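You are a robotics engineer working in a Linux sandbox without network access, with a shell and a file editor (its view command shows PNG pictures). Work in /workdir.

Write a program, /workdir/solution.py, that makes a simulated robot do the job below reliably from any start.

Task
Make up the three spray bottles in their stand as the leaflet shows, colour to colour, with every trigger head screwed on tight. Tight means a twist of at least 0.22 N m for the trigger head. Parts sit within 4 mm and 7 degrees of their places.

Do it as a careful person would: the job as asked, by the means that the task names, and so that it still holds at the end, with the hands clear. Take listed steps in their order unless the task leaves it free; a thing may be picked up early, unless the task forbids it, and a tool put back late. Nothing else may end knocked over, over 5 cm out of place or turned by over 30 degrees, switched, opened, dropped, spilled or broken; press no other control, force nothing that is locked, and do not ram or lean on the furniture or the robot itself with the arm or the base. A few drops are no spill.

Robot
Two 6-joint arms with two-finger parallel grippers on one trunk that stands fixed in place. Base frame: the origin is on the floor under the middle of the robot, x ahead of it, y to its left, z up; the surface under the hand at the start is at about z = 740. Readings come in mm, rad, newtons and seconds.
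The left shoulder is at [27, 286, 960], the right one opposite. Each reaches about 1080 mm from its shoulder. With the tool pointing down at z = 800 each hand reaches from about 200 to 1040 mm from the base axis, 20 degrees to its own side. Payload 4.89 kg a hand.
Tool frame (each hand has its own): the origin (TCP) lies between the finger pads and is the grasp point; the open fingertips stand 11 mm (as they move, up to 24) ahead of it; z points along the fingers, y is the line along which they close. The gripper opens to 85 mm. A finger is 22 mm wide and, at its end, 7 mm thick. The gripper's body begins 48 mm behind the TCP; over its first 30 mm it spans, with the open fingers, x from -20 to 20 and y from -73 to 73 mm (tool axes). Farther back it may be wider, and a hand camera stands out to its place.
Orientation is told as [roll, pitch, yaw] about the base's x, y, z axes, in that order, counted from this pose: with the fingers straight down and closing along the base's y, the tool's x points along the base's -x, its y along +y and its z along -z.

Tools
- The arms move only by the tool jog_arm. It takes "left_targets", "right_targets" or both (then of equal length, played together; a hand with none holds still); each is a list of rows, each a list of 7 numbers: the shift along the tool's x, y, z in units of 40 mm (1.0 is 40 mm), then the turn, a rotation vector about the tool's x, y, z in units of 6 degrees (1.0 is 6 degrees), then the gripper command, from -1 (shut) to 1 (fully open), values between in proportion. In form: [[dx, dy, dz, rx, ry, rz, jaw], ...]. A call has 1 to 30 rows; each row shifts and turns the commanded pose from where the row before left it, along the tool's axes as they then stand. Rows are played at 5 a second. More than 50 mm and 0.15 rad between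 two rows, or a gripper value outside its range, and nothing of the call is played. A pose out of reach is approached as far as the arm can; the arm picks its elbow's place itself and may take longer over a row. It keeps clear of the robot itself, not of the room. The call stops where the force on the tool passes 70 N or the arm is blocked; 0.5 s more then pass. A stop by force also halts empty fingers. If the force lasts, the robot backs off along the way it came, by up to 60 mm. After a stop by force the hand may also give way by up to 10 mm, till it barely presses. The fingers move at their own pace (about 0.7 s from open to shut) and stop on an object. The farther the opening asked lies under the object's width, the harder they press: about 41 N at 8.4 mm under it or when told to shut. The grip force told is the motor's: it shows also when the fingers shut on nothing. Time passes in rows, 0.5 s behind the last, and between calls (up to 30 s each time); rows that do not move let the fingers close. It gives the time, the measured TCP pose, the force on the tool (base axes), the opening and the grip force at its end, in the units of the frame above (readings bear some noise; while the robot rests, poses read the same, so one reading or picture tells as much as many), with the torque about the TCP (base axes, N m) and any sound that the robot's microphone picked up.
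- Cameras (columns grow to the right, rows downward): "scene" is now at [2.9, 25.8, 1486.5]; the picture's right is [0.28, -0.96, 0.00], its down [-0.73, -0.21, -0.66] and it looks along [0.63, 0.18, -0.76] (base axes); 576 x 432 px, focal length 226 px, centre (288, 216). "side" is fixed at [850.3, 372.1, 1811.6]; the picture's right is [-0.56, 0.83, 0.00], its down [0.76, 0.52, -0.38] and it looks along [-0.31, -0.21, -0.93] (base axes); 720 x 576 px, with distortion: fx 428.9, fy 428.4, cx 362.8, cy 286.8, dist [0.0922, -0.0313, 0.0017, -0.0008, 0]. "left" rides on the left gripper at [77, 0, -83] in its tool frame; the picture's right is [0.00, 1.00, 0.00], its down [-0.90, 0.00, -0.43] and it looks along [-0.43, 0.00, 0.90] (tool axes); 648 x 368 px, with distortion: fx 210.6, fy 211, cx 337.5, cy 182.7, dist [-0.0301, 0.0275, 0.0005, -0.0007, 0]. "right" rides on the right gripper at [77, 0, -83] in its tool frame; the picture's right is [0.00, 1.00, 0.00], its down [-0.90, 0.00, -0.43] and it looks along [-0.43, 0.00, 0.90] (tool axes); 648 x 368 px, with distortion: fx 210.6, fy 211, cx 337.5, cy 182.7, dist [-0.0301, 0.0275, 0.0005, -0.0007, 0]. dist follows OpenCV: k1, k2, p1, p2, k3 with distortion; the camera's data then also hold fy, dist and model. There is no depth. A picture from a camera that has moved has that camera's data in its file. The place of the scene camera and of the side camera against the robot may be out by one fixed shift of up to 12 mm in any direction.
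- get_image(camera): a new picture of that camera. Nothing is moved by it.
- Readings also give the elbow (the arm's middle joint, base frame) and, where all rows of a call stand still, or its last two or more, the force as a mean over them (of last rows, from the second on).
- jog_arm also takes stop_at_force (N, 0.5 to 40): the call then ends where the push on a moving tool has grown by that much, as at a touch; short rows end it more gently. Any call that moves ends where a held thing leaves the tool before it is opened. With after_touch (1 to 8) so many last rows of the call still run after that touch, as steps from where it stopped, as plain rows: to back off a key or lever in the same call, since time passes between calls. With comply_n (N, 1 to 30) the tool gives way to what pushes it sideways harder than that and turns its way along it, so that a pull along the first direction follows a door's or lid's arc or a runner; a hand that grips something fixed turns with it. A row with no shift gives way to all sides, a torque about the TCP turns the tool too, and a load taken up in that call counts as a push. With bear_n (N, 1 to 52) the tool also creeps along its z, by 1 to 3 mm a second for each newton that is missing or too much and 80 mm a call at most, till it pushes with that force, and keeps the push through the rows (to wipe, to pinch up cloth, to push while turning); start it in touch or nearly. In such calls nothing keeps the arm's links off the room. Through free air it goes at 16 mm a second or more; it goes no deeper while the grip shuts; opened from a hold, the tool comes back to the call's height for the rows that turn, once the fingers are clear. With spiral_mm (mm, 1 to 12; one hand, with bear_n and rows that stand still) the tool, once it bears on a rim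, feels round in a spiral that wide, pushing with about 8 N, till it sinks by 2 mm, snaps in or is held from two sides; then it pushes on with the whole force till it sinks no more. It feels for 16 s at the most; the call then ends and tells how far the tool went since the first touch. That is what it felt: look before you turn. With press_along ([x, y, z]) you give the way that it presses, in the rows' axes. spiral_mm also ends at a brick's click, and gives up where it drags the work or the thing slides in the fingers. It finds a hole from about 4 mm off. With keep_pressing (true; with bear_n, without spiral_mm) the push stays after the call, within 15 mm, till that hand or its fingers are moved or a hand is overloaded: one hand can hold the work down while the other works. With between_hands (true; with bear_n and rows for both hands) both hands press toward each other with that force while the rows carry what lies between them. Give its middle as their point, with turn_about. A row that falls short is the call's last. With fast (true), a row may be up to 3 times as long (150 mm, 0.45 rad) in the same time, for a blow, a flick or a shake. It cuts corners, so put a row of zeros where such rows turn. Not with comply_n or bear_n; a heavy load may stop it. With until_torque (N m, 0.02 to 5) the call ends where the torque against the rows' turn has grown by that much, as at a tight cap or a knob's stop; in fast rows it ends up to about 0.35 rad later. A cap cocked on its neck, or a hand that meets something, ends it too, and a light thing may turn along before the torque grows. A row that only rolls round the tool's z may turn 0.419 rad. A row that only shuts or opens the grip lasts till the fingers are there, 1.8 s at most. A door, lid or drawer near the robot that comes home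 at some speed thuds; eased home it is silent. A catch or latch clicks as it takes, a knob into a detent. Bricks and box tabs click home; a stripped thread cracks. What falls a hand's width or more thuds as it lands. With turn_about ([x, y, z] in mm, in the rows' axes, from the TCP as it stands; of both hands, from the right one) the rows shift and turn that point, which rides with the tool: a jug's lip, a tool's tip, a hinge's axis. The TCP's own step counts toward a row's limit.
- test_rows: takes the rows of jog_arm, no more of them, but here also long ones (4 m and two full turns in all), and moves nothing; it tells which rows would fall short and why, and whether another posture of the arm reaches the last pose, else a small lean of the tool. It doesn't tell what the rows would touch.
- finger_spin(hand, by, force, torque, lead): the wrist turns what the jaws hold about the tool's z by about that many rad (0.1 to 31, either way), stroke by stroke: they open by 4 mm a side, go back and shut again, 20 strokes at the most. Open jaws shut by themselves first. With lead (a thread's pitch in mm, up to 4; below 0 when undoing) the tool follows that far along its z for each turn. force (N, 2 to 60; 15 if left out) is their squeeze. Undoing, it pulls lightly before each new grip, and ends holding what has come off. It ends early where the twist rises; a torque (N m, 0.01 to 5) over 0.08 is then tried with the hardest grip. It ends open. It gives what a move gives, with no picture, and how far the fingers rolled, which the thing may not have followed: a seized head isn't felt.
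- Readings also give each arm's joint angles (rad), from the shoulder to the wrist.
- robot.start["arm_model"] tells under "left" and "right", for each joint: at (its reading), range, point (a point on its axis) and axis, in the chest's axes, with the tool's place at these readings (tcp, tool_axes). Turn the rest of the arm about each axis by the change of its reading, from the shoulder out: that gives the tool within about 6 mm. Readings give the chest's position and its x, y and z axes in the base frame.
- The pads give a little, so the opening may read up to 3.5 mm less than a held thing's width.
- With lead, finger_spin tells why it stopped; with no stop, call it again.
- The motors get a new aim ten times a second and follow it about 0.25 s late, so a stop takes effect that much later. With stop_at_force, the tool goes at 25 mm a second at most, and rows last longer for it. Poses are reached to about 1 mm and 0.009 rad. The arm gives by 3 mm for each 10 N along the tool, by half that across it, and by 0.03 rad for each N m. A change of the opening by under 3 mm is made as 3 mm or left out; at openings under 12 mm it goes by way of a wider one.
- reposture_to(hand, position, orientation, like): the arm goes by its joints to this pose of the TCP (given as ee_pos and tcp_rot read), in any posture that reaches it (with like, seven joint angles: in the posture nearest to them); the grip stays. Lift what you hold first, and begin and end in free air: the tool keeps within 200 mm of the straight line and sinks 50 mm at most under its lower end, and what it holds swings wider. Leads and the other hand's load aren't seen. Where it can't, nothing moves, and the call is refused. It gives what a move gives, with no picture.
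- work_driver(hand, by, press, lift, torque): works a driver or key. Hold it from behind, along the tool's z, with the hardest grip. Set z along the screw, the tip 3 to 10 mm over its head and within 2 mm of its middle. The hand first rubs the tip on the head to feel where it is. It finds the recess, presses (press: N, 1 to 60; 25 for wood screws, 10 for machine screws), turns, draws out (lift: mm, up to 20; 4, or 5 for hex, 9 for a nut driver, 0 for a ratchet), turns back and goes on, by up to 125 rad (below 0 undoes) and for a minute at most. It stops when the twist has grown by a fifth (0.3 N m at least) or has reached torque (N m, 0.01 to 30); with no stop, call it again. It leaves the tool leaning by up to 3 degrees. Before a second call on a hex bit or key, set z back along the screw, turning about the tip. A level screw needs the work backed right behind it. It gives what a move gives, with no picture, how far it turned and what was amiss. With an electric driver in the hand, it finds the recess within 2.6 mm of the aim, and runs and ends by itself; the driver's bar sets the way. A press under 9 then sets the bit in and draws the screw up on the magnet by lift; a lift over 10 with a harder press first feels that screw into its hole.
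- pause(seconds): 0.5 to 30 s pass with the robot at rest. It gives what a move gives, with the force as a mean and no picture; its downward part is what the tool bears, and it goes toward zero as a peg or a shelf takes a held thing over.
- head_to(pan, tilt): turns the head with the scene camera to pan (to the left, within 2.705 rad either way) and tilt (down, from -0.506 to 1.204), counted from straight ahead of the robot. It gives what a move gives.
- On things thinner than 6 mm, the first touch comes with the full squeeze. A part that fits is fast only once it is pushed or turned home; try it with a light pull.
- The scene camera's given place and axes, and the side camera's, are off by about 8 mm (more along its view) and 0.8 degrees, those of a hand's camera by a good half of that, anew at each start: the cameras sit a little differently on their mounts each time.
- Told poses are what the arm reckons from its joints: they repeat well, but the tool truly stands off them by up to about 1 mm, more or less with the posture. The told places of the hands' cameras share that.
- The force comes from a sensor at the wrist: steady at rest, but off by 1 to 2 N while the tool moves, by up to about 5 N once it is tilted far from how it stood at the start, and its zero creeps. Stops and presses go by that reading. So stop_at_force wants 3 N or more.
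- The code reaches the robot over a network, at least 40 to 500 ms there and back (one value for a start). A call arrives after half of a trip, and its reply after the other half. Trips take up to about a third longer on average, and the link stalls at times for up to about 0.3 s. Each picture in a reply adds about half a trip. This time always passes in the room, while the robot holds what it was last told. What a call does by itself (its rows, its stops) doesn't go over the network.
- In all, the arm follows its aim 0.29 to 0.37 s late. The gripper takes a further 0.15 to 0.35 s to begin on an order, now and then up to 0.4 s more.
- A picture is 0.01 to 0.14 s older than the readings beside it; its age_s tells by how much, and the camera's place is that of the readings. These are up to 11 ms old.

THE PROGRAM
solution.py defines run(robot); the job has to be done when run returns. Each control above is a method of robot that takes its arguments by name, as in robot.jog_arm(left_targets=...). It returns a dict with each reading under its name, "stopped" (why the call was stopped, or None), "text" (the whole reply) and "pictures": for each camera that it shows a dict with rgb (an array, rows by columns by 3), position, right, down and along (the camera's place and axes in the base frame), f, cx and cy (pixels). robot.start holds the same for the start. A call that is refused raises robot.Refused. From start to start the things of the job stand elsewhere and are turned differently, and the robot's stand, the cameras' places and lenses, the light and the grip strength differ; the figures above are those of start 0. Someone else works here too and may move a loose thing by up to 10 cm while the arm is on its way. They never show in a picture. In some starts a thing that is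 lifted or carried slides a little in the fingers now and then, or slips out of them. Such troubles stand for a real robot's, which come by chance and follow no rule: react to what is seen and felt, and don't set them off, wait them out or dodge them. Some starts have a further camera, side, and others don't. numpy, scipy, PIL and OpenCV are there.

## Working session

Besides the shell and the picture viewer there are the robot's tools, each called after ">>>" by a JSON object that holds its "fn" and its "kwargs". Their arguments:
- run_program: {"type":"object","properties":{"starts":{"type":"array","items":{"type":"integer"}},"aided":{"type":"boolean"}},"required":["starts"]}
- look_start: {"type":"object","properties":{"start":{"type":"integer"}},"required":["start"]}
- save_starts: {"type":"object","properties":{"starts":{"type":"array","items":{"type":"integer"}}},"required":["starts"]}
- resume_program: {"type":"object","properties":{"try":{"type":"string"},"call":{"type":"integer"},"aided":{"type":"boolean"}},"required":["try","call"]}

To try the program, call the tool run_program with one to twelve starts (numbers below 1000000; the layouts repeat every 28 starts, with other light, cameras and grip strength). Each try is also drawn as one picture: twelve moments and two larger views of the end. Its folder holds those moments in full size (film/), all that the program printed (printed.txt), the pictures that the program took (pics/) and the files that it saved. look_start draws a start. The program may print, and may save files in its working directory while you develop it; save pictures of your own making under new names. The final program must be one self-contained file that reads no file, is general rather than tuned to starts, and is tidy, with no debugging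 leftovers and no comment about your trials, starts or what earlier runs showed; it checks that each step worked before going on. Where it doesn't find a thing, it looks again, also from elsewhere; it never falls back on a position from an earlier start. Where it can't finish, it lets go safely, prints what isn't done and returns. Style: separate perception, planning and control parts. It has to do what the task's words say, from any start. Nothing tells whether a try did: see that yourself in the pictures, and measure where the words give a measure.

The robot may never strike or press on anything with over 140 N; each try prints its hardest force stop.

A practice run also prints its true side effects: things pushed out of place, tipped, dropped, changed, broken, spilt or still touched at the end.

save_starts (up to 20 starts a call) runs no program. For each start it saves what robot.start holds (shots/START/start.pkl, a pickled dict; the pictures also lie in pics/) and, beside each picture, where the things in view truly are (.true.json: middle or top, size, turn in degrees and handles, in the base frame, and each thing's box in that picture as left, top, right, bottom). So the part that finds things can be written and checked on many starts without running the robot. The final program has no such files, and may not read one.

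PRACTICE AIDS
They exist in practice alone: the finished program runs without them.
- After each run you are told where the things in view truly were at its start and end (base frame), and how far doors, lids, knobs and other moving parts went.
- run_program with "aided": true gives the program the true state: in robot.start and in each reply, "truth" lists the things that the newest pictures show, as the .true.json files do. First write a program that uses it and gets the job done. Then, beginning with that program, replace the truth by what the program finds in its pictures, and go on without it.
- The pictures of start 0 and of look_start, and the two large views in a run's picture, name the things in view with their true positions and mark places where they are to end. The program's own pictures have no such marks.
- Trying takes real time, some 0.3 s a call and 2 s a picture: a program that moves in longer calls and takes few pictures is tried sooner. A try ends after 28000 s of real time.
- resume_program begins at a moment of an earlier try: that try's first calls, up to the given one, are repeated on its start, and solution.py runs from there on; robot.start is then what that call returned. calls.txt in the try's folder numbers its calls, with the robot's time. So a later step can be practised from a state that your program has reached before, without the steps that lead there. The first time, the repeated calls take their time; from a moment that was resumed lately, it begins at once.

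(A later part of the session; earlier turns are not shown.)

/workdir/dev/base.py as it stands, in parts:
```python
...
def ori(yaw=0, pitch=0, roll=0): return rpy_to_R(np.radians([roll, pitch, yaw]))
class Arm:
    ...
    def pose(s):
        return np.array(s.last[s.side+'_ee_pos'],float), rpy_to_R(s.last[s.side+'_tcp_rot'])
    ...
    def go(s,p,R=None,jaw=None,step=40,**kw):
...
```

View /workdir/dev/m.png

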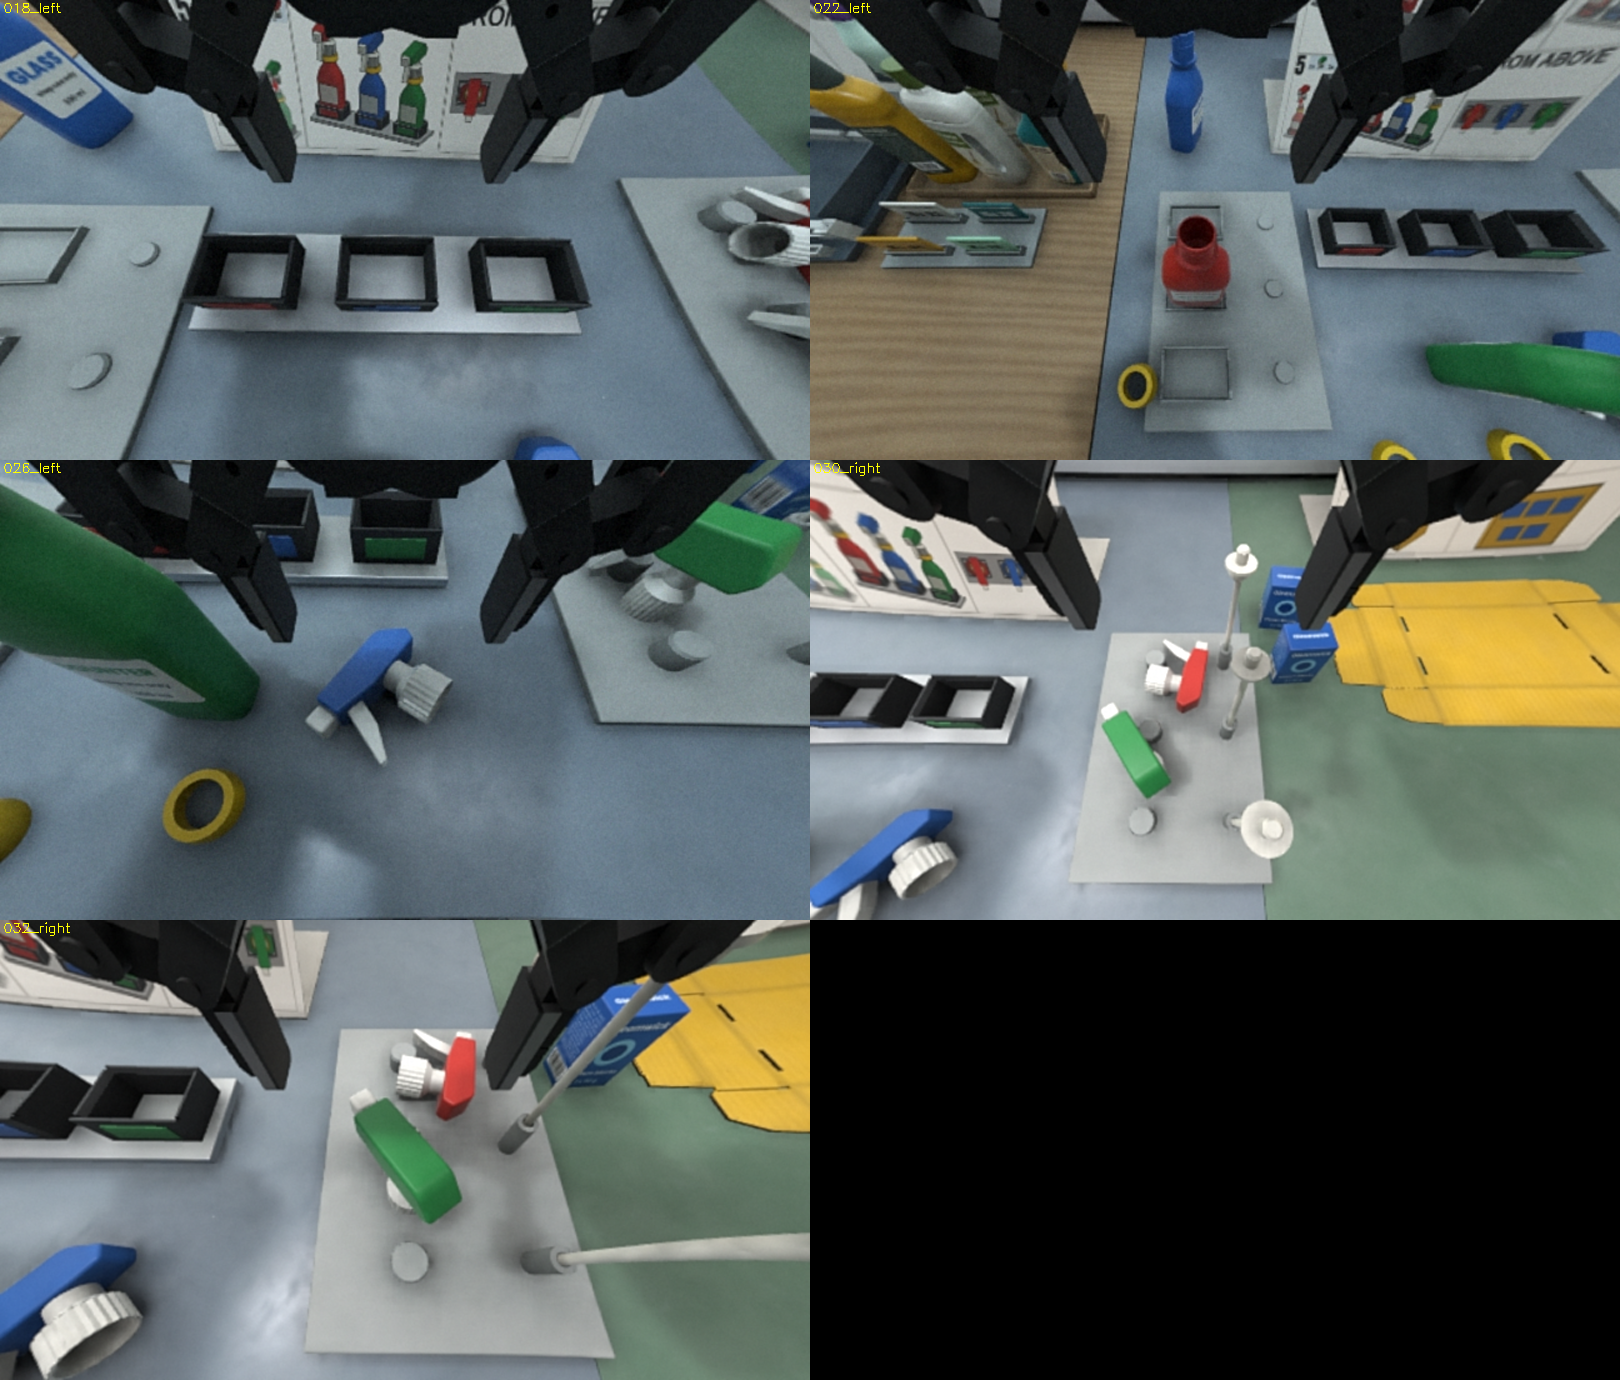

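View /workdir/runs/003_start0/film.png

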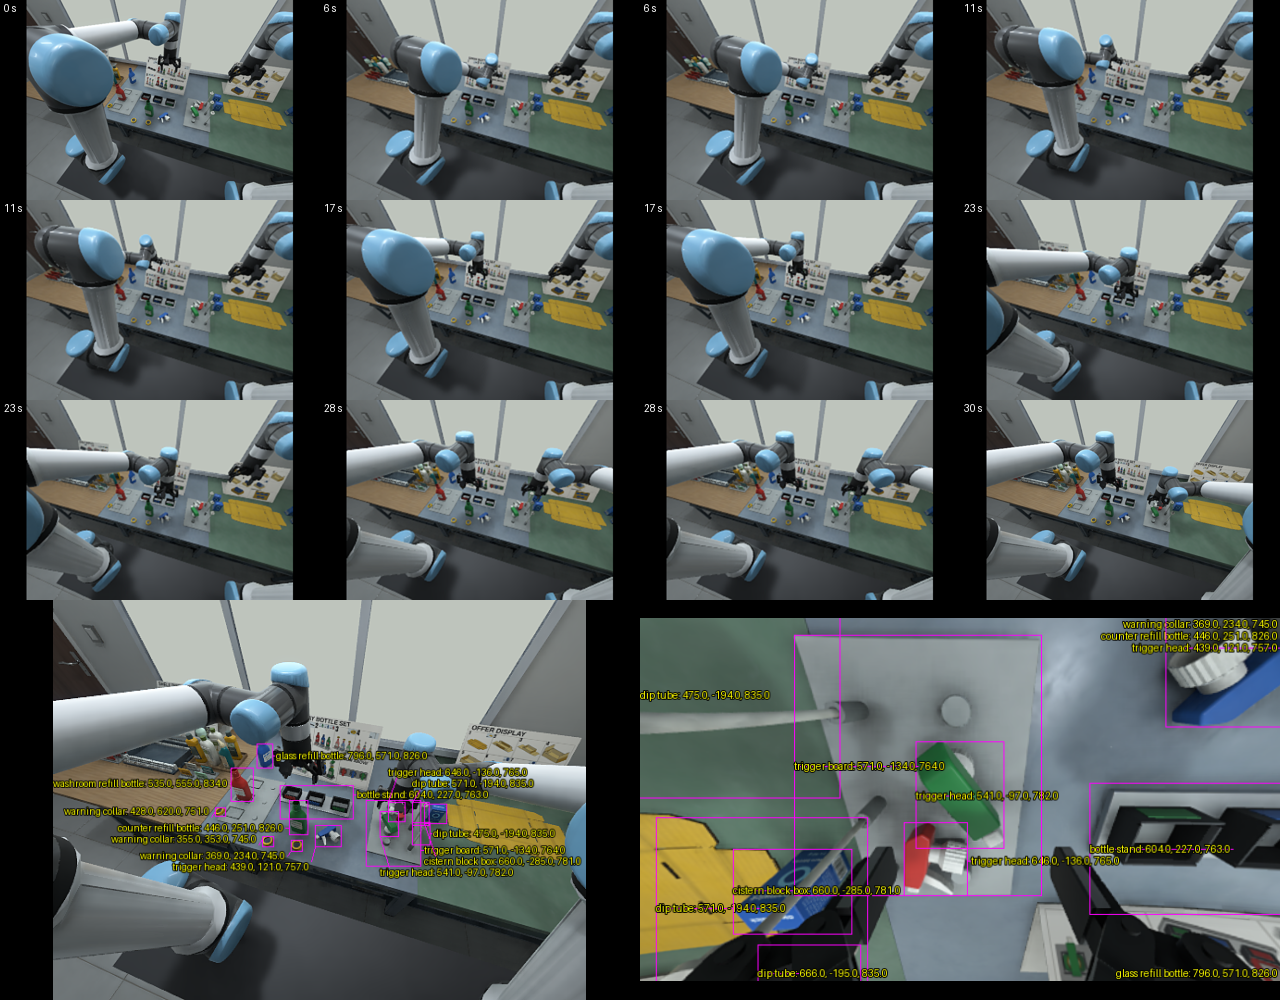

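```bash
cd /workdir; cat >> dev/base.py <<'E'
import pickle
CAM_P=np.array([77.,0,-83]); 
_a=np.array([-0.43,0,0.903]); _a/=np.linalg.norm(_a)
CAM_R=np.column_stack([[0,1,0],np.cross(_a,[0,1,0]),_a])
def look_pose(target,dist,yaw,pitch=0,roll=0,up=12):
    R=ori(yaw,pitch,roll)
    d=CAM_R@np.array([0,-np.sin(np.radians(up)),np.cos(np.radians(up))])
    return np.array(target,float)-R@(CAM_P+d*dist),R
SHOTS=[]
def snap(robot,cam,tag=''):
    r=robot.get_image(camera=cam); p=dict(r['pictures'][cam]); p['cam']=cam; p['tag']=tag; p['truth']=r.get('truth'); SHOTS.append(p); return p
def dump(): pickle.dump(SHOTS,open('shots.pkl','wb'))
E
cat dev/base.py > solution.py; cat >> solution.py <<'E'
def run(robot):
    L=Arm(robot,'left'); R=Arm(robot,'right')
    R.go([450,-450,1150],ori(0,0)); L.last=R.last
    for x,y,z,yaw,pitch,roll in [(450,150,1080,0,20,0),(650,150,1080,0,20,0),(700,300,1080,45,10,0),(650,450,1080,0,20,0),(450,500,1080,0,20,0),(500,450,1080,-60,0,0),(600,300,1080,-90,10,0),(600,250,1080,0,-15,15),(600,150,1080,0,-15,-15),(550,50,1080,60,0,0)]:
        L.go([x,y,z],ori(yaw,pitch,roll)); snap(robot,'left','cal')
    L.go([440,100,1050],ori(0))
    # blue head
    for yaw,pitch,d in [(0,10,150),(55,10,150),(100,0,150),(55,-25,150),(145,-20,150)]:
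        p,Rr=look_pose([439,121,760],d,yaw,pitch); print(p)
        q=L.pose()[0]; L.go([q[0],q[1],1000]); L.go([p[0],p[1],1000],Rr); L.go(p,Rr); snap(robot,'left','head')
    q=L.pose()[0]; L.go([q[0],q[1],1050]); L.go([500,300,1050],ori(0))
    for tg,yaw,pitch,d in [([355,353,745],0,10,130),([355,353,745],0,-20,130),([604,227,786],0,10,150),([604,117,786],0,10,140),([604,117,770],0,-25,140)]:
        p,Rr=look_pose(tg,d,yaw,pitch); print(p)
        q=L.pose()[0]; L.go([q[0],q[1],1000]); L.go([p[0],p[1],1000],Rr); L.go(p,Rr); snap(robot,'left','misc')
    q=L.pose()[0]; L.go([q[0],q[1],1050]); L.go([500,450,1050],ori(0))
    for tg,yaw,pitch,d in [([535,555,920],0,10,150),([535,555,890],0,-40,170),([535,555,850],0,-40,220),([535,555,890],90,-35,170),([535,555,850],90,-35,220)]:
        p,Rr=look_pose(tg,d,yaw,pitch); print(p)
        q=L.pose()[0]; L.go([q[0],q[1],1050]); L.go([p[0],p[1],1050],Rr); L.go(p,Rr); snap(robot,'left','bottle')
    q=L.pose()[0]; L.go([q[0],q[1],1050]); L.go([500,450,1100],ori(0)); R.last=L.last
    for x,y,z,yaw,pitch,roll in [(450,-300,1080,0,20,0),(650,-300,1080,0,20,0),(700,-150,1080,45,10,0),(650,0,1080,0,20,0),(450,0,1080,0,20,0),(500,-50,1080,-60,0,0),(600,-150,1080,-90,10,0),(600,-100,1080,0,-15,15),(600,-200,1080,0,-15,-15),(550,-200,1080,60,0,0)]:
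        R.go([x,y,z],ori(yaw,pitch,roll)); snap(robot,'right','cal')
    for tg,yaw,pitch,d in [([475,-194,915],0,0,140),([475,-194,905],0,-50,140),([475,-194,830],0,-45,200),([541,-97,800],-35,10,150),([541,-97,790],-55,-20,170),([541,-97,790],0,-30,170)]:
        p,Rr=look_pose(tg,d,yaw,pitch); print(p)
        q=R.pose()[0]; R.go([q[0],q[1],1050]); R.go([p[0],p[1],1050],Rr); R.go(p,Rr); snap(robot,'right','tube')
    q=R.pose()[0]; R.go([q[0],q[1],1100]); R.go([550,-50,1050],ori(90,-50)); L.last=R.last
    L.go([550,200,1080],ori(0)); snap(robot,'right','grip')
    L.go([550,200,1080],ori(90),jaw=0); snap(robot,'right','grip')
    L.go([550,200,1080],ori(90),jaw=1); snap(robot,'right','grip')
    L.go([550,200,1080],ori(-90),jaw=-0.4); snap(robot,'right','grip')
    dump()
E
```

```text
(no output)
```

>>> {"fn": "run_program", "kwargs": {"starts": [0], "aided": true}}

```text
start 0: the program ran to its end; ended at 199 s after 142 calls; force stops 1, the hardest at 70 N; side effects: none; picture: runs/004_start0/film.png
truly, at the start (base frame, mm): bottle stand middle [604.0, 227.0, 763.0], turned -91.0 degrees; washroom refill bottle middle [535.0, 555.0, 834.0], turned -90.0 degrees; warning collar middle [428.0, 620.0, 751.0], turned 154.0 degrees; dip tube middle [475.0, -194.0, 835.0], turned -90.0 degrees; glass refill bottle middle [796.0, 571.0, 826.0], turned 160.0 degrees; warning collar middle [369.0, 234.0, 745.0], turned -174.0 degrees; dip tube middle [571.0, -194.0, 835.0], turned -90.0 degrees; counter refill bottle middle [446.0, 251.0, 826.0], turned 86.0 degrees; warning collar middle [355.0, 353.0, 745.0], turned 157.0 degrees; dip tube middle [666.0, -195.0, 835.0], turned -90.0 degrees; trigger head middle [646.0, -136.0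, 765.0], turned -99.0 degrees; trigger head middle [439.0, 121.0, 757.0], turned 55.0 degrees; trigger head middle [541.0, -97.0, 782.0], turned 125.0 degrees; cistern block box middle [660.0, -285.0, 781.0], turned -86.0 degrees; spray leaflet middle [849.0, 214.0, 873.0], turned -92.0 degrees; cistern block box middle [750.0, -280.0, 781.0], turned -96.0 degrees
truly, at the end (base frame, mm): bottle stand middle [604.0, 227.0, 763.0], turned -91.0 degrees; washroom refill bottle middle [535.0, 555.0, 834.0], turned -90.0 degrees; warning collar middle [428.0, 620.0, 751.0], turned 154.0 degrees; dip tube middle [475.0, -194.0, 835.0], turned -90.0 degrees; glass refill bottle middle [796.0, 571.0, 826.0], turned 160.0 degrees; warning collar middle [369.0, 234.0, 745.0], turned -174.0 degrees; dip tube middle [570.0, -196.0, 835.0], turned -90.0 degrees; counter refill bottle middle [446.0, 251.0, 826.0], turned 86.0 degrees; warning collar middle [355.0, 353.0, 745.0], turned 157.0 degrees; dip tube middle [666.0, -195.0, 835.0], turned -90.0 degrees; trigger head middle [646.0, -136.0, 765.0], turned -99.0 degrees; trigger head middle [439.0, 121.0, 757.0], turned 55.0 degrees; trigger head middle [541.0, -97.0, 782.0], turned 125.0 degrees; trigger board middle [571.0, -134.0, 764.0], turned -90.0 degrees; cistern block box middle [660.0, -285.0, 781.0], turned -86.0 degrees; spray leaflet middle [849.0, 214.0, 873.0], turned -92.0 degrees
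truly, parts that move: yellow display tray left front ear turns from 90 (shut) to 0 (open) degrees: 0 at the start, 0 to 0 on the way, 0 at the end; yellow display tray left inner wall turns from 90 (shut) to 0 (open) degrees: 0 at the start, 0 to 0 on the way, 0 at the end
[491.35590259 121.         814.61609431]
[469.03011203 163.88744463 814.61609431]
[431.6934901  162.43727675 822.87786019]
[445.63108271 130.47016755 834.76899733]
[424.22782609 131.34358752 833.47687642]
[408.56410201 353.         779.65262131]
[384.06156241 353.         801.79210137]
[656.35590259 227.         840.61609431]
[656.9600023  117.         830.63435781]
[621.78107826 117.         836.93893483]
[587.35590259 555.         974.61609431]
[510.74584675 555.         977.12023559]
[470.57203882 555.         966.88708219]
[535.         538.43116997 978.90260553]
[535.         501.00458713 972.05755836]
[ 519.40474597 -194.          968.15266951]
[ 462.8255134  -194.          973.18188628]
[ 417.67594064 -194.          930.36614606]
[ 583.88744463 -127.03011203  854.61609431]
stopped stopped in row 5 (right hand): the force on the tool passed its limit at 70 N (the readings are from after the stop); the commanded pose is now the measured one
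[ 545.01814764 -102.73850955  880.16165147]
[532.24259199 -97.         880.00837297]
```

```bash
cd /workdir; ls runs/004_start0; cat > dev/cal.py <<'E'
import numpy as np, cv2, pickle, time
from scipy.spatial.transform import Rotation as Rot
from scipy.optimize import least_squares
def Kof(p): return np.array([[p['f'],0,p['cx']],[0,p.get('fy',p['f']),p['cy']],[0,0,1.]])
def Rof(p):
    R=np.column_stack([p['right'],p['down'],p['along']]); u,_,v=np.linalg.svd(R); return u@v
def rays(p,uv):
    n=cv2.undistortPoints(np.asarray(uv,float).reshape(-1,1,2),Kof(p),np.array(p['dist'],float)).reshape(-1,2)
    d=np.c_[n,np.ones(len(n))]; return d/np.linalg.norm(d,axis=1)[:,None]
def finger_mask(shape):
    m=np.full(shape[:2],255,np.uint8)
    cv2.fillPoly(m,[np.array([[0,368],[60,320],[185,255],[225,210],[275,210],[275,320],[400,320],[400,210],[450,210],[490,255],[648,330],[648,368]])],0)
    return m
def calibrate(P,verbose=True):
    sift=cv2.SIFT_create(contrastThreshold=0.02)
    F=[]
    for p in P:
        g=cv2.cvtColor(p['rgb'],cv2.COLOR_RGB2GRAY)
        k,d=sift.detectAndCompute(g,finger_mask(g.shape))
        F.append((rays(p,np.array([x.pt for x in k])-0.25+OFF),d))
    bf=cv2.BFMatcher()
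    A=[];B=[];I=[];J=[]
    Rs=np.array([Rof(p) for p in P]); Ts=np.array([p['position'] for p in P])
    for i in range(len(P)):
        for j in range(i):
            for m,n in bf.knnMatch(F[i][1],F[j][1],k=2):
                if m.distance<0.75*n.distance:
                    A.append(F[i][0][m.queryIdx]);B.append(F[j][0][m.trainIdx]);I.append(i);J.append(j)
    A,B,I,J=map(np.array,(A,B,I,J))
    def res(x,sel=slice(None)):
        R=Rs@Rot.from_rotvec(x[3:]*1e-3).as_matrix(); T=Ts+Rs@x[:3]
        a=np.einsum('nij,nj->ni',R[I[sel]],A[sel]); b=np.einsum('nij,nj->ni',R[J[sel]],B[sel]); t=T[J[sel]]-T[I[sel]]
        t/=np.linalg.norm(t,axis=1)[:,None]
        na=np.cross(t,a); nb=np.cross(t,b)
        return 210*np.sum(na*b,1)/np.sqrt((na**2).sum(1)+(nb**2).sum(1))
    x=np.zeros(6)
    for gate,sc in [(8,1.5),(2,0.4),(1,0.25)]:
        sel=np.abs(res(x))<gate
        s=least_squares(lambda x:np.r_[res(x,sel),x*0.02],x,loss='cauchy',f_scale=sc); x=s.x
    if verbose: print(len(A),sel.sum(),np.round(x,2),np.median(np.abs(res(x,sel))),np.round(np.sqrt(np.diag(np.linalg.inv(s.jac.T@s.jac)))*0.3,2))
    return x
OFF=0.5
if __name__=='__main__':
    S=pickle.load(open('runs/004_start0/shots.pkl','rb'))
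    out={}
    for OFF in (0,0.5):
      for cam in ('left','right'):
        t=time.time()
        P=[p for p in S if p['cam']==cam and p['tag']=='cal']
        calibrate(P); calibrate(P[::2]); calibrate(P[1::2])
        out[cam]=calibrate([p for p in S if p['cam']==cam and p['tag']!='grip']); print(time.time()-t)
E
python3 dev/cal.py; python3 - <<'E'
import pickle,numpy as np
S=pickle.load(open('/workdir/runs/004_start0/shots.pkl','rb'))
print([(i,p['tag']) for i,p in enumerate(S)])
for s in range(0,28,3):
    d=pickle.load(open(f'/workdir/shots/{s}/start.pkl','rb'))
    for c in ('left','right'):
        p=d['pictures'][c]; print(s,c,p['f'],p['fy'],p['cx'],p['cy'],p['dist'],p['rgb'].shape,np.round(p['position']-d[c+'_ee_pos'],1),p['along'])
E
```

```text
calls.txt
film
film.png
pics
printed.txt
shots.pkl
solution.py
2983 927 [  2.82   0.02  -1.67  -0.02 -11.41   0.08] 0.20056610090555552 [0.28 0.2  0.22 0.46 0.62 0.35]
669 202 [  2.53   0.03  -1.76  -0.22 -11.06  -1.01] 0.1638418635362576 [0.44 0.3  0.41 0.66 1.02 1.46]
566 155 [ 0.63  0.79 -1.73  0.88 -7.26 -1.17] 0.21140534521265802 [1.09 0.91 0.42 1.68 1.9  1.51]
11395 2721 [ 2.26  0.22 -1.44  0.09 -9.87  0.4 ] 0.1698688780013292 [0.11 0.12 0.11 0.29 0.24 0.17]
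10.54568076133728
2622 1003 [ 1.48 -3.03  5.07  0.92 -5.37  1.9 ] 0.19319011838489936 [0.24 0.33 0.2  0.67 0.53 0.33]
452 130 [ 1.92 -6.31  5.12 -4.67 -5.62  0.71] 0.202298812779273 [0.66 1.25 0.62 2.58 1.52 0.88]
671 260 [ 1.33 -2.92  5.09  0.16 -4.79  3.15] 0.20108660488508417 [0.47 0.58 0.42 1.32 1.05 0.96]
4992 1716 [ 0.64 -3.39  5.38 -0.05 -3.4   2.06] 0.1985245057286254 [0.21 0.26 0.18 0.52 0.46 0.3 ]
6.321110725402832
2983 920 [  1.87  -0.49  -1.84   0.75 -11.33   0.26] 0.19766124313416883 [0.28 0.29 0.21 0.67 0.62 0.36]
669 202 [  1.94   0.31  -2.16   2.48 -11.86   0.06] 0.166542437245556 [0.48 0.3  0.4  0.68 1.13 1.49]
566 154 [-0.43  0.52 -1.88  2.25 -7.47 -1.62] 0.21178720751889057 [1.06 0.92 0.42 1.74 1.78 1.52]
11395 2725 [  1.54   0.06  -1.63   1.7  -10.3    0.38] 0.1668129048393161 [0.12 0.16 0.11 0.37 0.26 0.17]
12.583089113235474
2622 1010 [ 0.49 -3.53  4.95  1.82 -5.24  2.04] 0.19017413109860773 [0.2  0.3  0.19 0.61 0.44 0.32]
452 126 [ 0.66 -5.93  4.86 -2.15 -4.95  1.52] 0.19346222295913626 [0.71 1.42 0.64 2.85 1.66 0.92]
671 258 [ 0.59 -3.22  5.03  1.72 -5.38  3.17] 0.18427586776877253 [0.3  0.5  0.36 0.99 0.68 0.89]
4992 1718 [ 0.06 -3.76  5.22  1.17 -4.16  2.05] 0.19541040517581268 [0.16 0.25 0.17 0.49 0.36 0.29]
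6.141508340835571
[(0, 'cal'), (1, 'cal'), (2, 'cal'), (3, 'cal'), (4, 'cal'), (5, 'cal'), (6, 'cal'), (7, 'cal'), (8, 'cal'), (9, 'cal'), (10, 'head'), (11, 'head'), (12, 'head'), (13, 'head'), (14, 'head'), (15, 'misc'), (16, 'misc'), (17, 'misc'), (18, 'misc'), (19, 'misc'), (20, 'bottle'), (21, 'bottle'), (22, 'bottle'), (23, 'bottle'), (24, 'bottle'), (25, 'cal'), (26, 'cal'), (27, 'cal'), (28, 'cal'), (29, 'cal'), (30, 'cal'), (31, 'cal'), (32, 'cal'), (33, 'cal'), (34, 'cal'), (35, 'tube'), (36, 'tube'), (37, 'tube'), (38, 'tube'), (39, 'tube'), (40, 'tube'), (41, 'grip'), (42, 'grip'), (43, 'grip'), (44, 'grip')]
0 left 210.6 211.0 337.5 182.7 [-0.0301  0.0275  0.0005 -0.0007  0.    ] (368, 648, 3) [-77.4  -0.3  82.6] [ 4.298e-01 -7.000e-04 -9.029e-01]
0 right 210.6 211.0 337.5 182.7 [-0.0301  0.0275  0.0005 -0.0007  0.    ] (368, 648, 3) [-76.6   0.1  82.7] [ 0.4273 -0.0028 -0.9041]
3 left 210.6 211.0 337.5 182.7 [-0.0301  0.0275  0.0005 -0.0007  0.    ] (368, 648, 3) [-77.4   0.3  83.3] [ 0.4308 -0.0012 -0.9024]
3 right 210.6 211.0 337.5 182.7 [-0.0301  0.0275  0.0005 -0.0007  0.    ] (368, 648, 3) [-76.5  -0.2  82.5] [ 0.4322 -0.0012 -0.9018]
6 left 210.6 211.0 337.5 182.7 [-0.0301  0.0275  0.0005 -0.0007  0.    ] (368, 648, 3) [-77.    0.5  83.1] [ 0.4312 -0.0025 -0.9022]
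6 right 210.6 211.0 337.5 182.7 [-0.0301  0.0275  0.0005 -0.0007  0.    ] (368, 648, 3) [-76.9   0.   82.3] [ 0.433  -0.0048 -0.9013]
9 left 210.6 211.0 337.5 182.7 [-0.0301  0.0275  0.0005 -0.0007  0.    ] (368, 648, 3) [-76.7   0.3  82.9] [ 0.4318 -0.0014 -0.902 ]
9 right 210.6 211.0 337.5 182.7 [-0.0301  0.0275  0.0005 -0.0007  0.    ] (368, 648, 3) [-77.1  -0.2  82.4] [ 4.316e-01 -6.000e-04 -9.021e-01]
12 left 210.6 211.0 337.5 182.7 [-0.0301  0.0275  0.0005 -0.0007  0.    ] (368, 648, 3) [-76.7   0.3  82.9] [ 4.292e-01 -6.000e-04 -9.032e-01]
12 right 210.6 211.0 337.5 182.7 [-0.0301  0.0275  0.0005 -0.0007  0.    ] (368, 648, 3) [-77.2   0.   82.9] [ 4.293e-01 -7.000e-04 -9.032e-01]
15 left 210.6 211.0 337.5 182.7 [-0.0301  0.0275  0.0005 -0.0007  0.    ] (368, 648, 3) [-76.6   0.2  83.4] [ 4.299e-01 -6.000e-04 -9.029e-01]
15 right 210.6 211.0 337.5 182.7 [-0.0301  0.0275  0.0005 -0.0007  0.    ] (368, 648, 3) [-77.    0.   82.7] [ 0.4297 -0.0024 -0.903 ]
18 left 210.6 211.0 337.5 182.7 [-0.0301  0.0275  0.0005 -0.0007  0.    ] (368, 648, 3) [-77.3   0.9  83.5] [ 4.299e-01 -3.000e-04 -9.029e-01]
18 right 210.6 211.0 337.5 182.7 [-0.0301  0.0275  0.0005 -0.0007  0.    ] (368, 648, 3) [-76.8  -0.5  82.6] [ 0.4299 -0.0026 -0.9029]
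21 left 210.6 211.0 337.5 182.7 [-0.0301  0.0275  0.0005 -0.0007  0.    ] (368, 648, 3) [-76.8  -0.5  82.8] [ 0.4304 -0.0012 -0.9027]
21 right 210.6 211.0 337.5 182.7 [-0.0301  0.0275  0.0005 -0.0007  0.    ] (368, 648, 3) [-76.7   0.2  82.7] [ 4.300e-01 -4.000e-04 -9.029e-01]
24 left 210.6 211.0 337.5 182.7 [-0.0301  0.0275  0.0005 -0.0007  0.    ] (368, 648, 3) [-77.   -0.7  82.8] [ 4.309e-01 -4.000e-04 -9.023e-01]
24 right 210.6 211.0 337.5 182.7 [-0.0301  0.0275  0.0005 -0.0007  0.    ] (368, 648, 3) [-77.    0.2  82.8] [ 4.309e-01  3.000e-04 -9.024e-01]
27 left 210.6 211.0 337.5 182.7 [-0.0301  0.0275  0.0005 -0.0007  0.    ] (368, 648, 3) [-77.   -0.5  83.2] [ 4.303e-01  2.000e-04 -9.026e-01]
27 right 210.6 211.0 337.5 182.7 [-0.0301  0.0275  0.0005 -0.0007  0.    ] (368, 648, 3) [-76.5  -0.2  82.9] [ 4.304e-01  1.000e-04 -9.026e-01]
```

```bash
cd /workdir; cat > dev/sm.py <<'E'
import cv2,numpy as np,sys,pickle
# sm.py pkl cols scale x0,y0,x1,y1 idx...
S=pickle.load(open(sys.argv[1],'rb')); cols=int(sys.argv[2]); sc=float(sys.argv[3]); x0,y0,x1,y1=map(int,sys.argv[4].split(','))
ims=[]
for k in map(int,sys.argv[5:]):
    i=S[k]['rgb'][y0:y1,x0:x1,::-1][::-1,::-1].copy()
    i=cv2.resize(i,None,fx=sc,fy=sc,interpolation=cv2.INTER_CUBIC if sc>1 else cv2.INTER_AREA)
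    cv2.putText(i,str(k)+' '+str(S[k].get('tag','')),(3,12),0,0.45,(0,255,255),1); ims.append(i)
h,w=ims[0].shape[:2]; rows=(len(ims)+cols-1)//cols
M=np.zeros((rows*h,cols*w,3),np.uint8)
for k,i in enumerate(ims): M[k//cols*h:k//cols*h+i.shape[0],k%cols*w:k%cols*w+i.shape[1]]=i
cv2.imwrite('dev/m.png',M)
E
python3 dev/sm.py runs/004_start0/shots.pkl 3 2.2 220,10,460,250 10 11 12 13 14 40
```

```text
(no output)
```

View /workdir/dev/m.png

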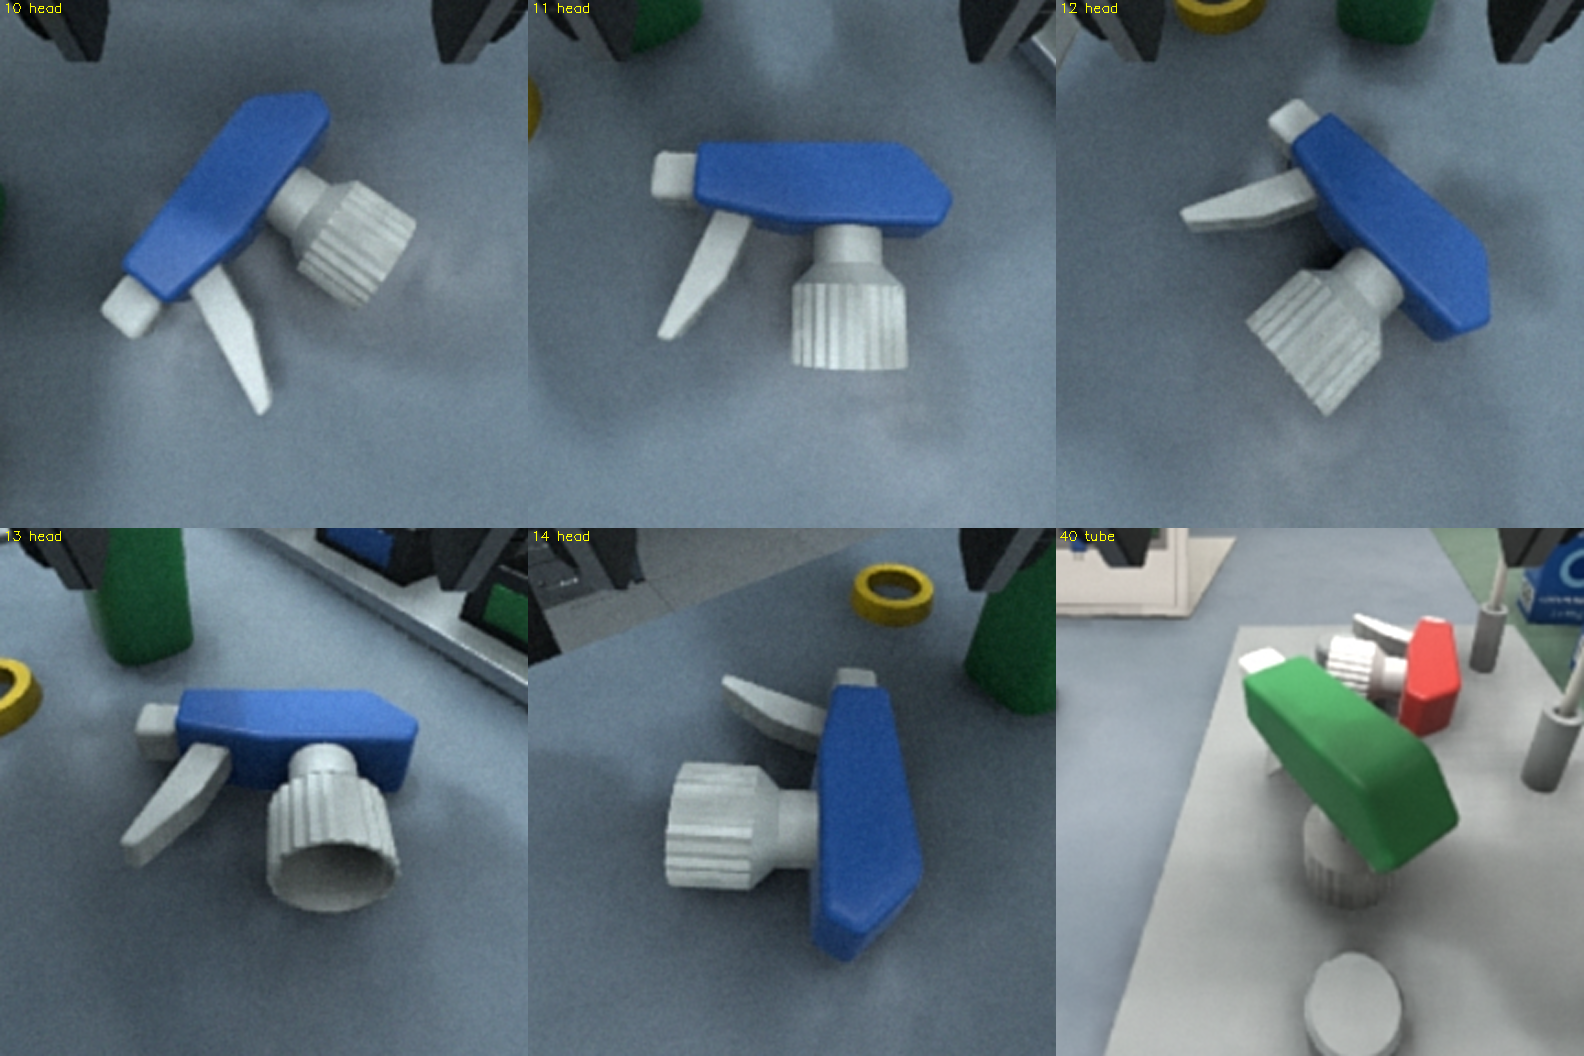

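```bash
cd /workdir; python3 dev/sm.py runs/004_start0/shots.pkl 4 1.65 220,0,460,250 15 16 18 19 20 21 22 23 24 35 36 37; cp dev/m.png dev/m1.png;  python3 dev/sm.py runs/004_start0/shots.pkl 2 1.3 100,0,560,330 41 42 43 44
```

```text
(no output)
```

View /workdir/dev/m1.png

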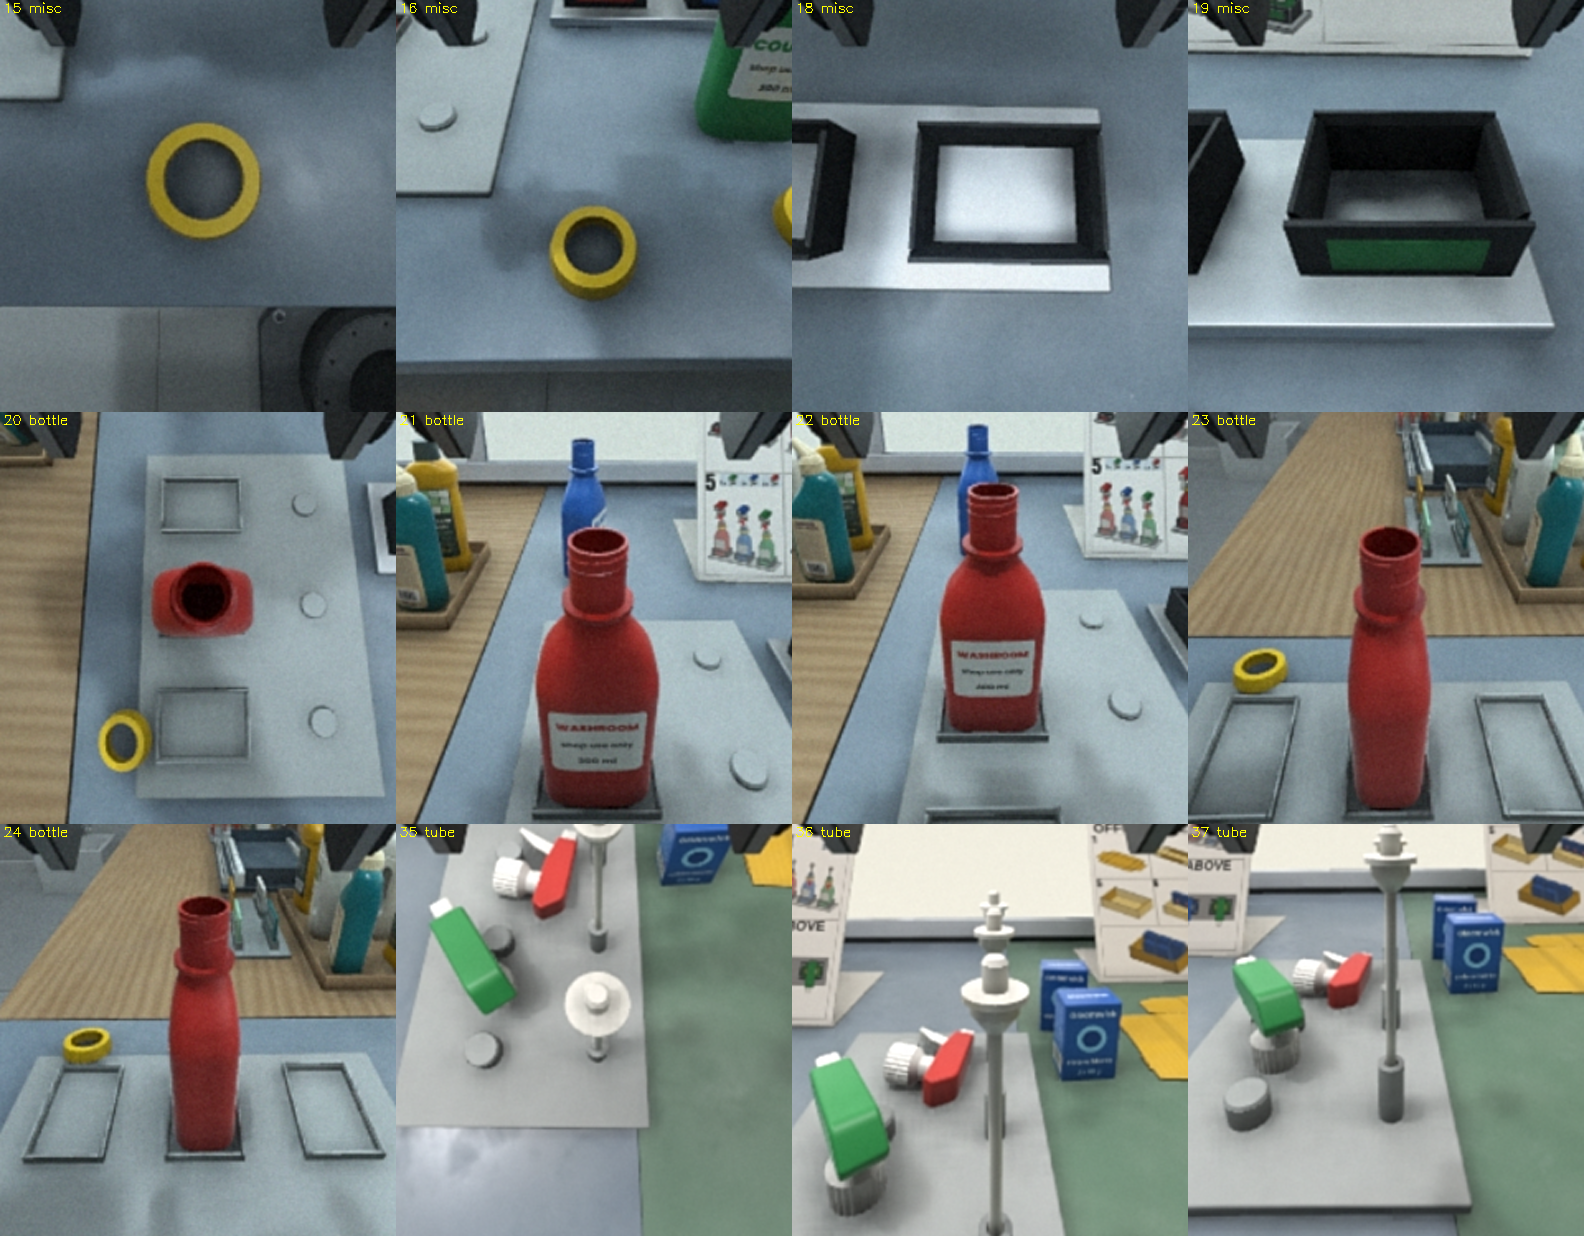

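View /workdir/dev/m.png

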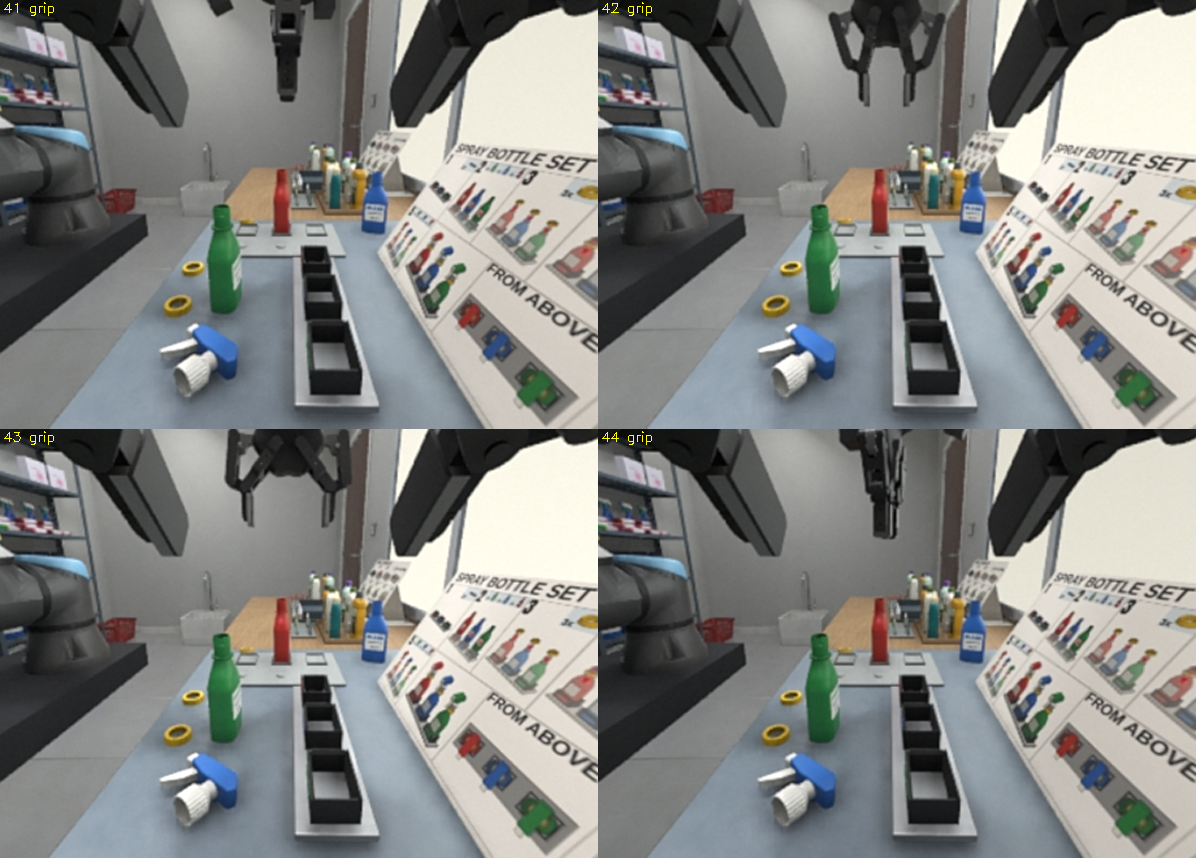

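```bash
cd /workdir; cat > dev/rect.py <<'E'
import numpy as np, cv2, pickle, sys
sys.path.insert(0,'dev')
from cal import Kof,Rof
from scipy.spatial.transform import Rotation as Rot
CAL={'left':np.array([1.54,0.06,-1.63,1.7,-10.3,0.38]),'right':np.array([0.06,-3.76,5.22,1.17,-4.16,2.05])}
def cam(p):
    x=CAL[p['cam']]; R=Rof(p); return R@Rot.from_rotvec(x[3:]*1e-3).as_matrix(), p['position']+R@x[:3]
def proj(p,X):
    R,T=cam(p); c=(X-T)@R; x=c[...,0]/c[...,2]; y=c[...,1]/c[...,2]; k1,k2,p1,p2,_=p['dist']; r=x*x+y*y; g=1+k1*r+k2*r*r
    return np.stack([p['f']*(x*g+2*p1*x*y+p2*(r+2*x*x))+p['cx']-.5,p['fy']*(y*g+p1*(r+2*y*y)+2*p2*x*y)+p['cy']-.5],-1)
def rect(p,o,u,v,ur,vr,s=5,grid=10,gain=1.3):
    o,u,v=map(np.array,(o,u,v))
    a=np.arange(ur[0],ur[1],1/s); b=np.arange(vr[1],vr[0],-1/s)
    X=o+a[None,:,None]*u+b[:,None,None]*v
    uv=proj(p,X).astype(np.float32)
    im=cv2.remap(p['rgb'][:,:,::-1].copy(),uv[...,0],uv[...,1],cv2.INTER_CUBIC)
    im=np.clip(im*gain,0,255).astype(np.uint8)
    ov=im.copy()
    for g in range(-400,400,grid):
        if ur[0]<=g<ur[1]: x=int(round((g-ur[0])*s)); cv2.line(ov,(x,0),(x,9999),(0,255,255),1); cv2.putText(im,str(g),(x+1,10),0,0.33,(255,0,255),1); cv2.putText(ov,str(g),(x+1,10),0,0.33,(255,0,255),1)
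        if vr[0]<g<=vr[1]: y=int(round((vr[1]-g)*s)); cv2.line(ov,(0,y),(9999,y),(0,255,255),1); cv2.putText(im,str(g),(1,y-1),0,0.33,(255,0,255),1); cv2.putText(ov,str(g),(1,y-1),0,0.33,(255,0,255),1)
    return cv2.addWeighted(im,0.72,ov,0.28,0)
def row(ims):
    h=max(i.shape[0] for i in ims); return np.hstack([np.pad(i,((0,h-i.shape[0]),(0,4),(0,0))) for i in ims])
def col(ims):
    w=max(i.shape[1] for i in ims); return np.vstack([np.pad(i,((0,4),(0,w-i.shape[1]),(0,0))) for i in ims])
E
cat > dev/t.py <<'E'
from rect import *
S=pickle.load(open('runs/004_start0/shots.pkl','rb'))
a=rect(S[21],[535,555,748],[0,-1,0],[0,0,1],(-45,45),(-20,190))
b=rect(S[22],[535,555,748],[0,-1,0],[0,0,1],(-45,45),(-20,190))
c=rect(S[24],[535,555,748],[1,0,0],[0,0,1],(-35,35),(-20,190))
d=rect(S[37],[475,-194,748],[0,-1,0],[0,0,1],(-25,25),(-20,190),gain=1)
cv2.imwrite('dev/m.png',row([a,b,c,d]))
E
python3 dev/t.py
```

```text
(no output)
```

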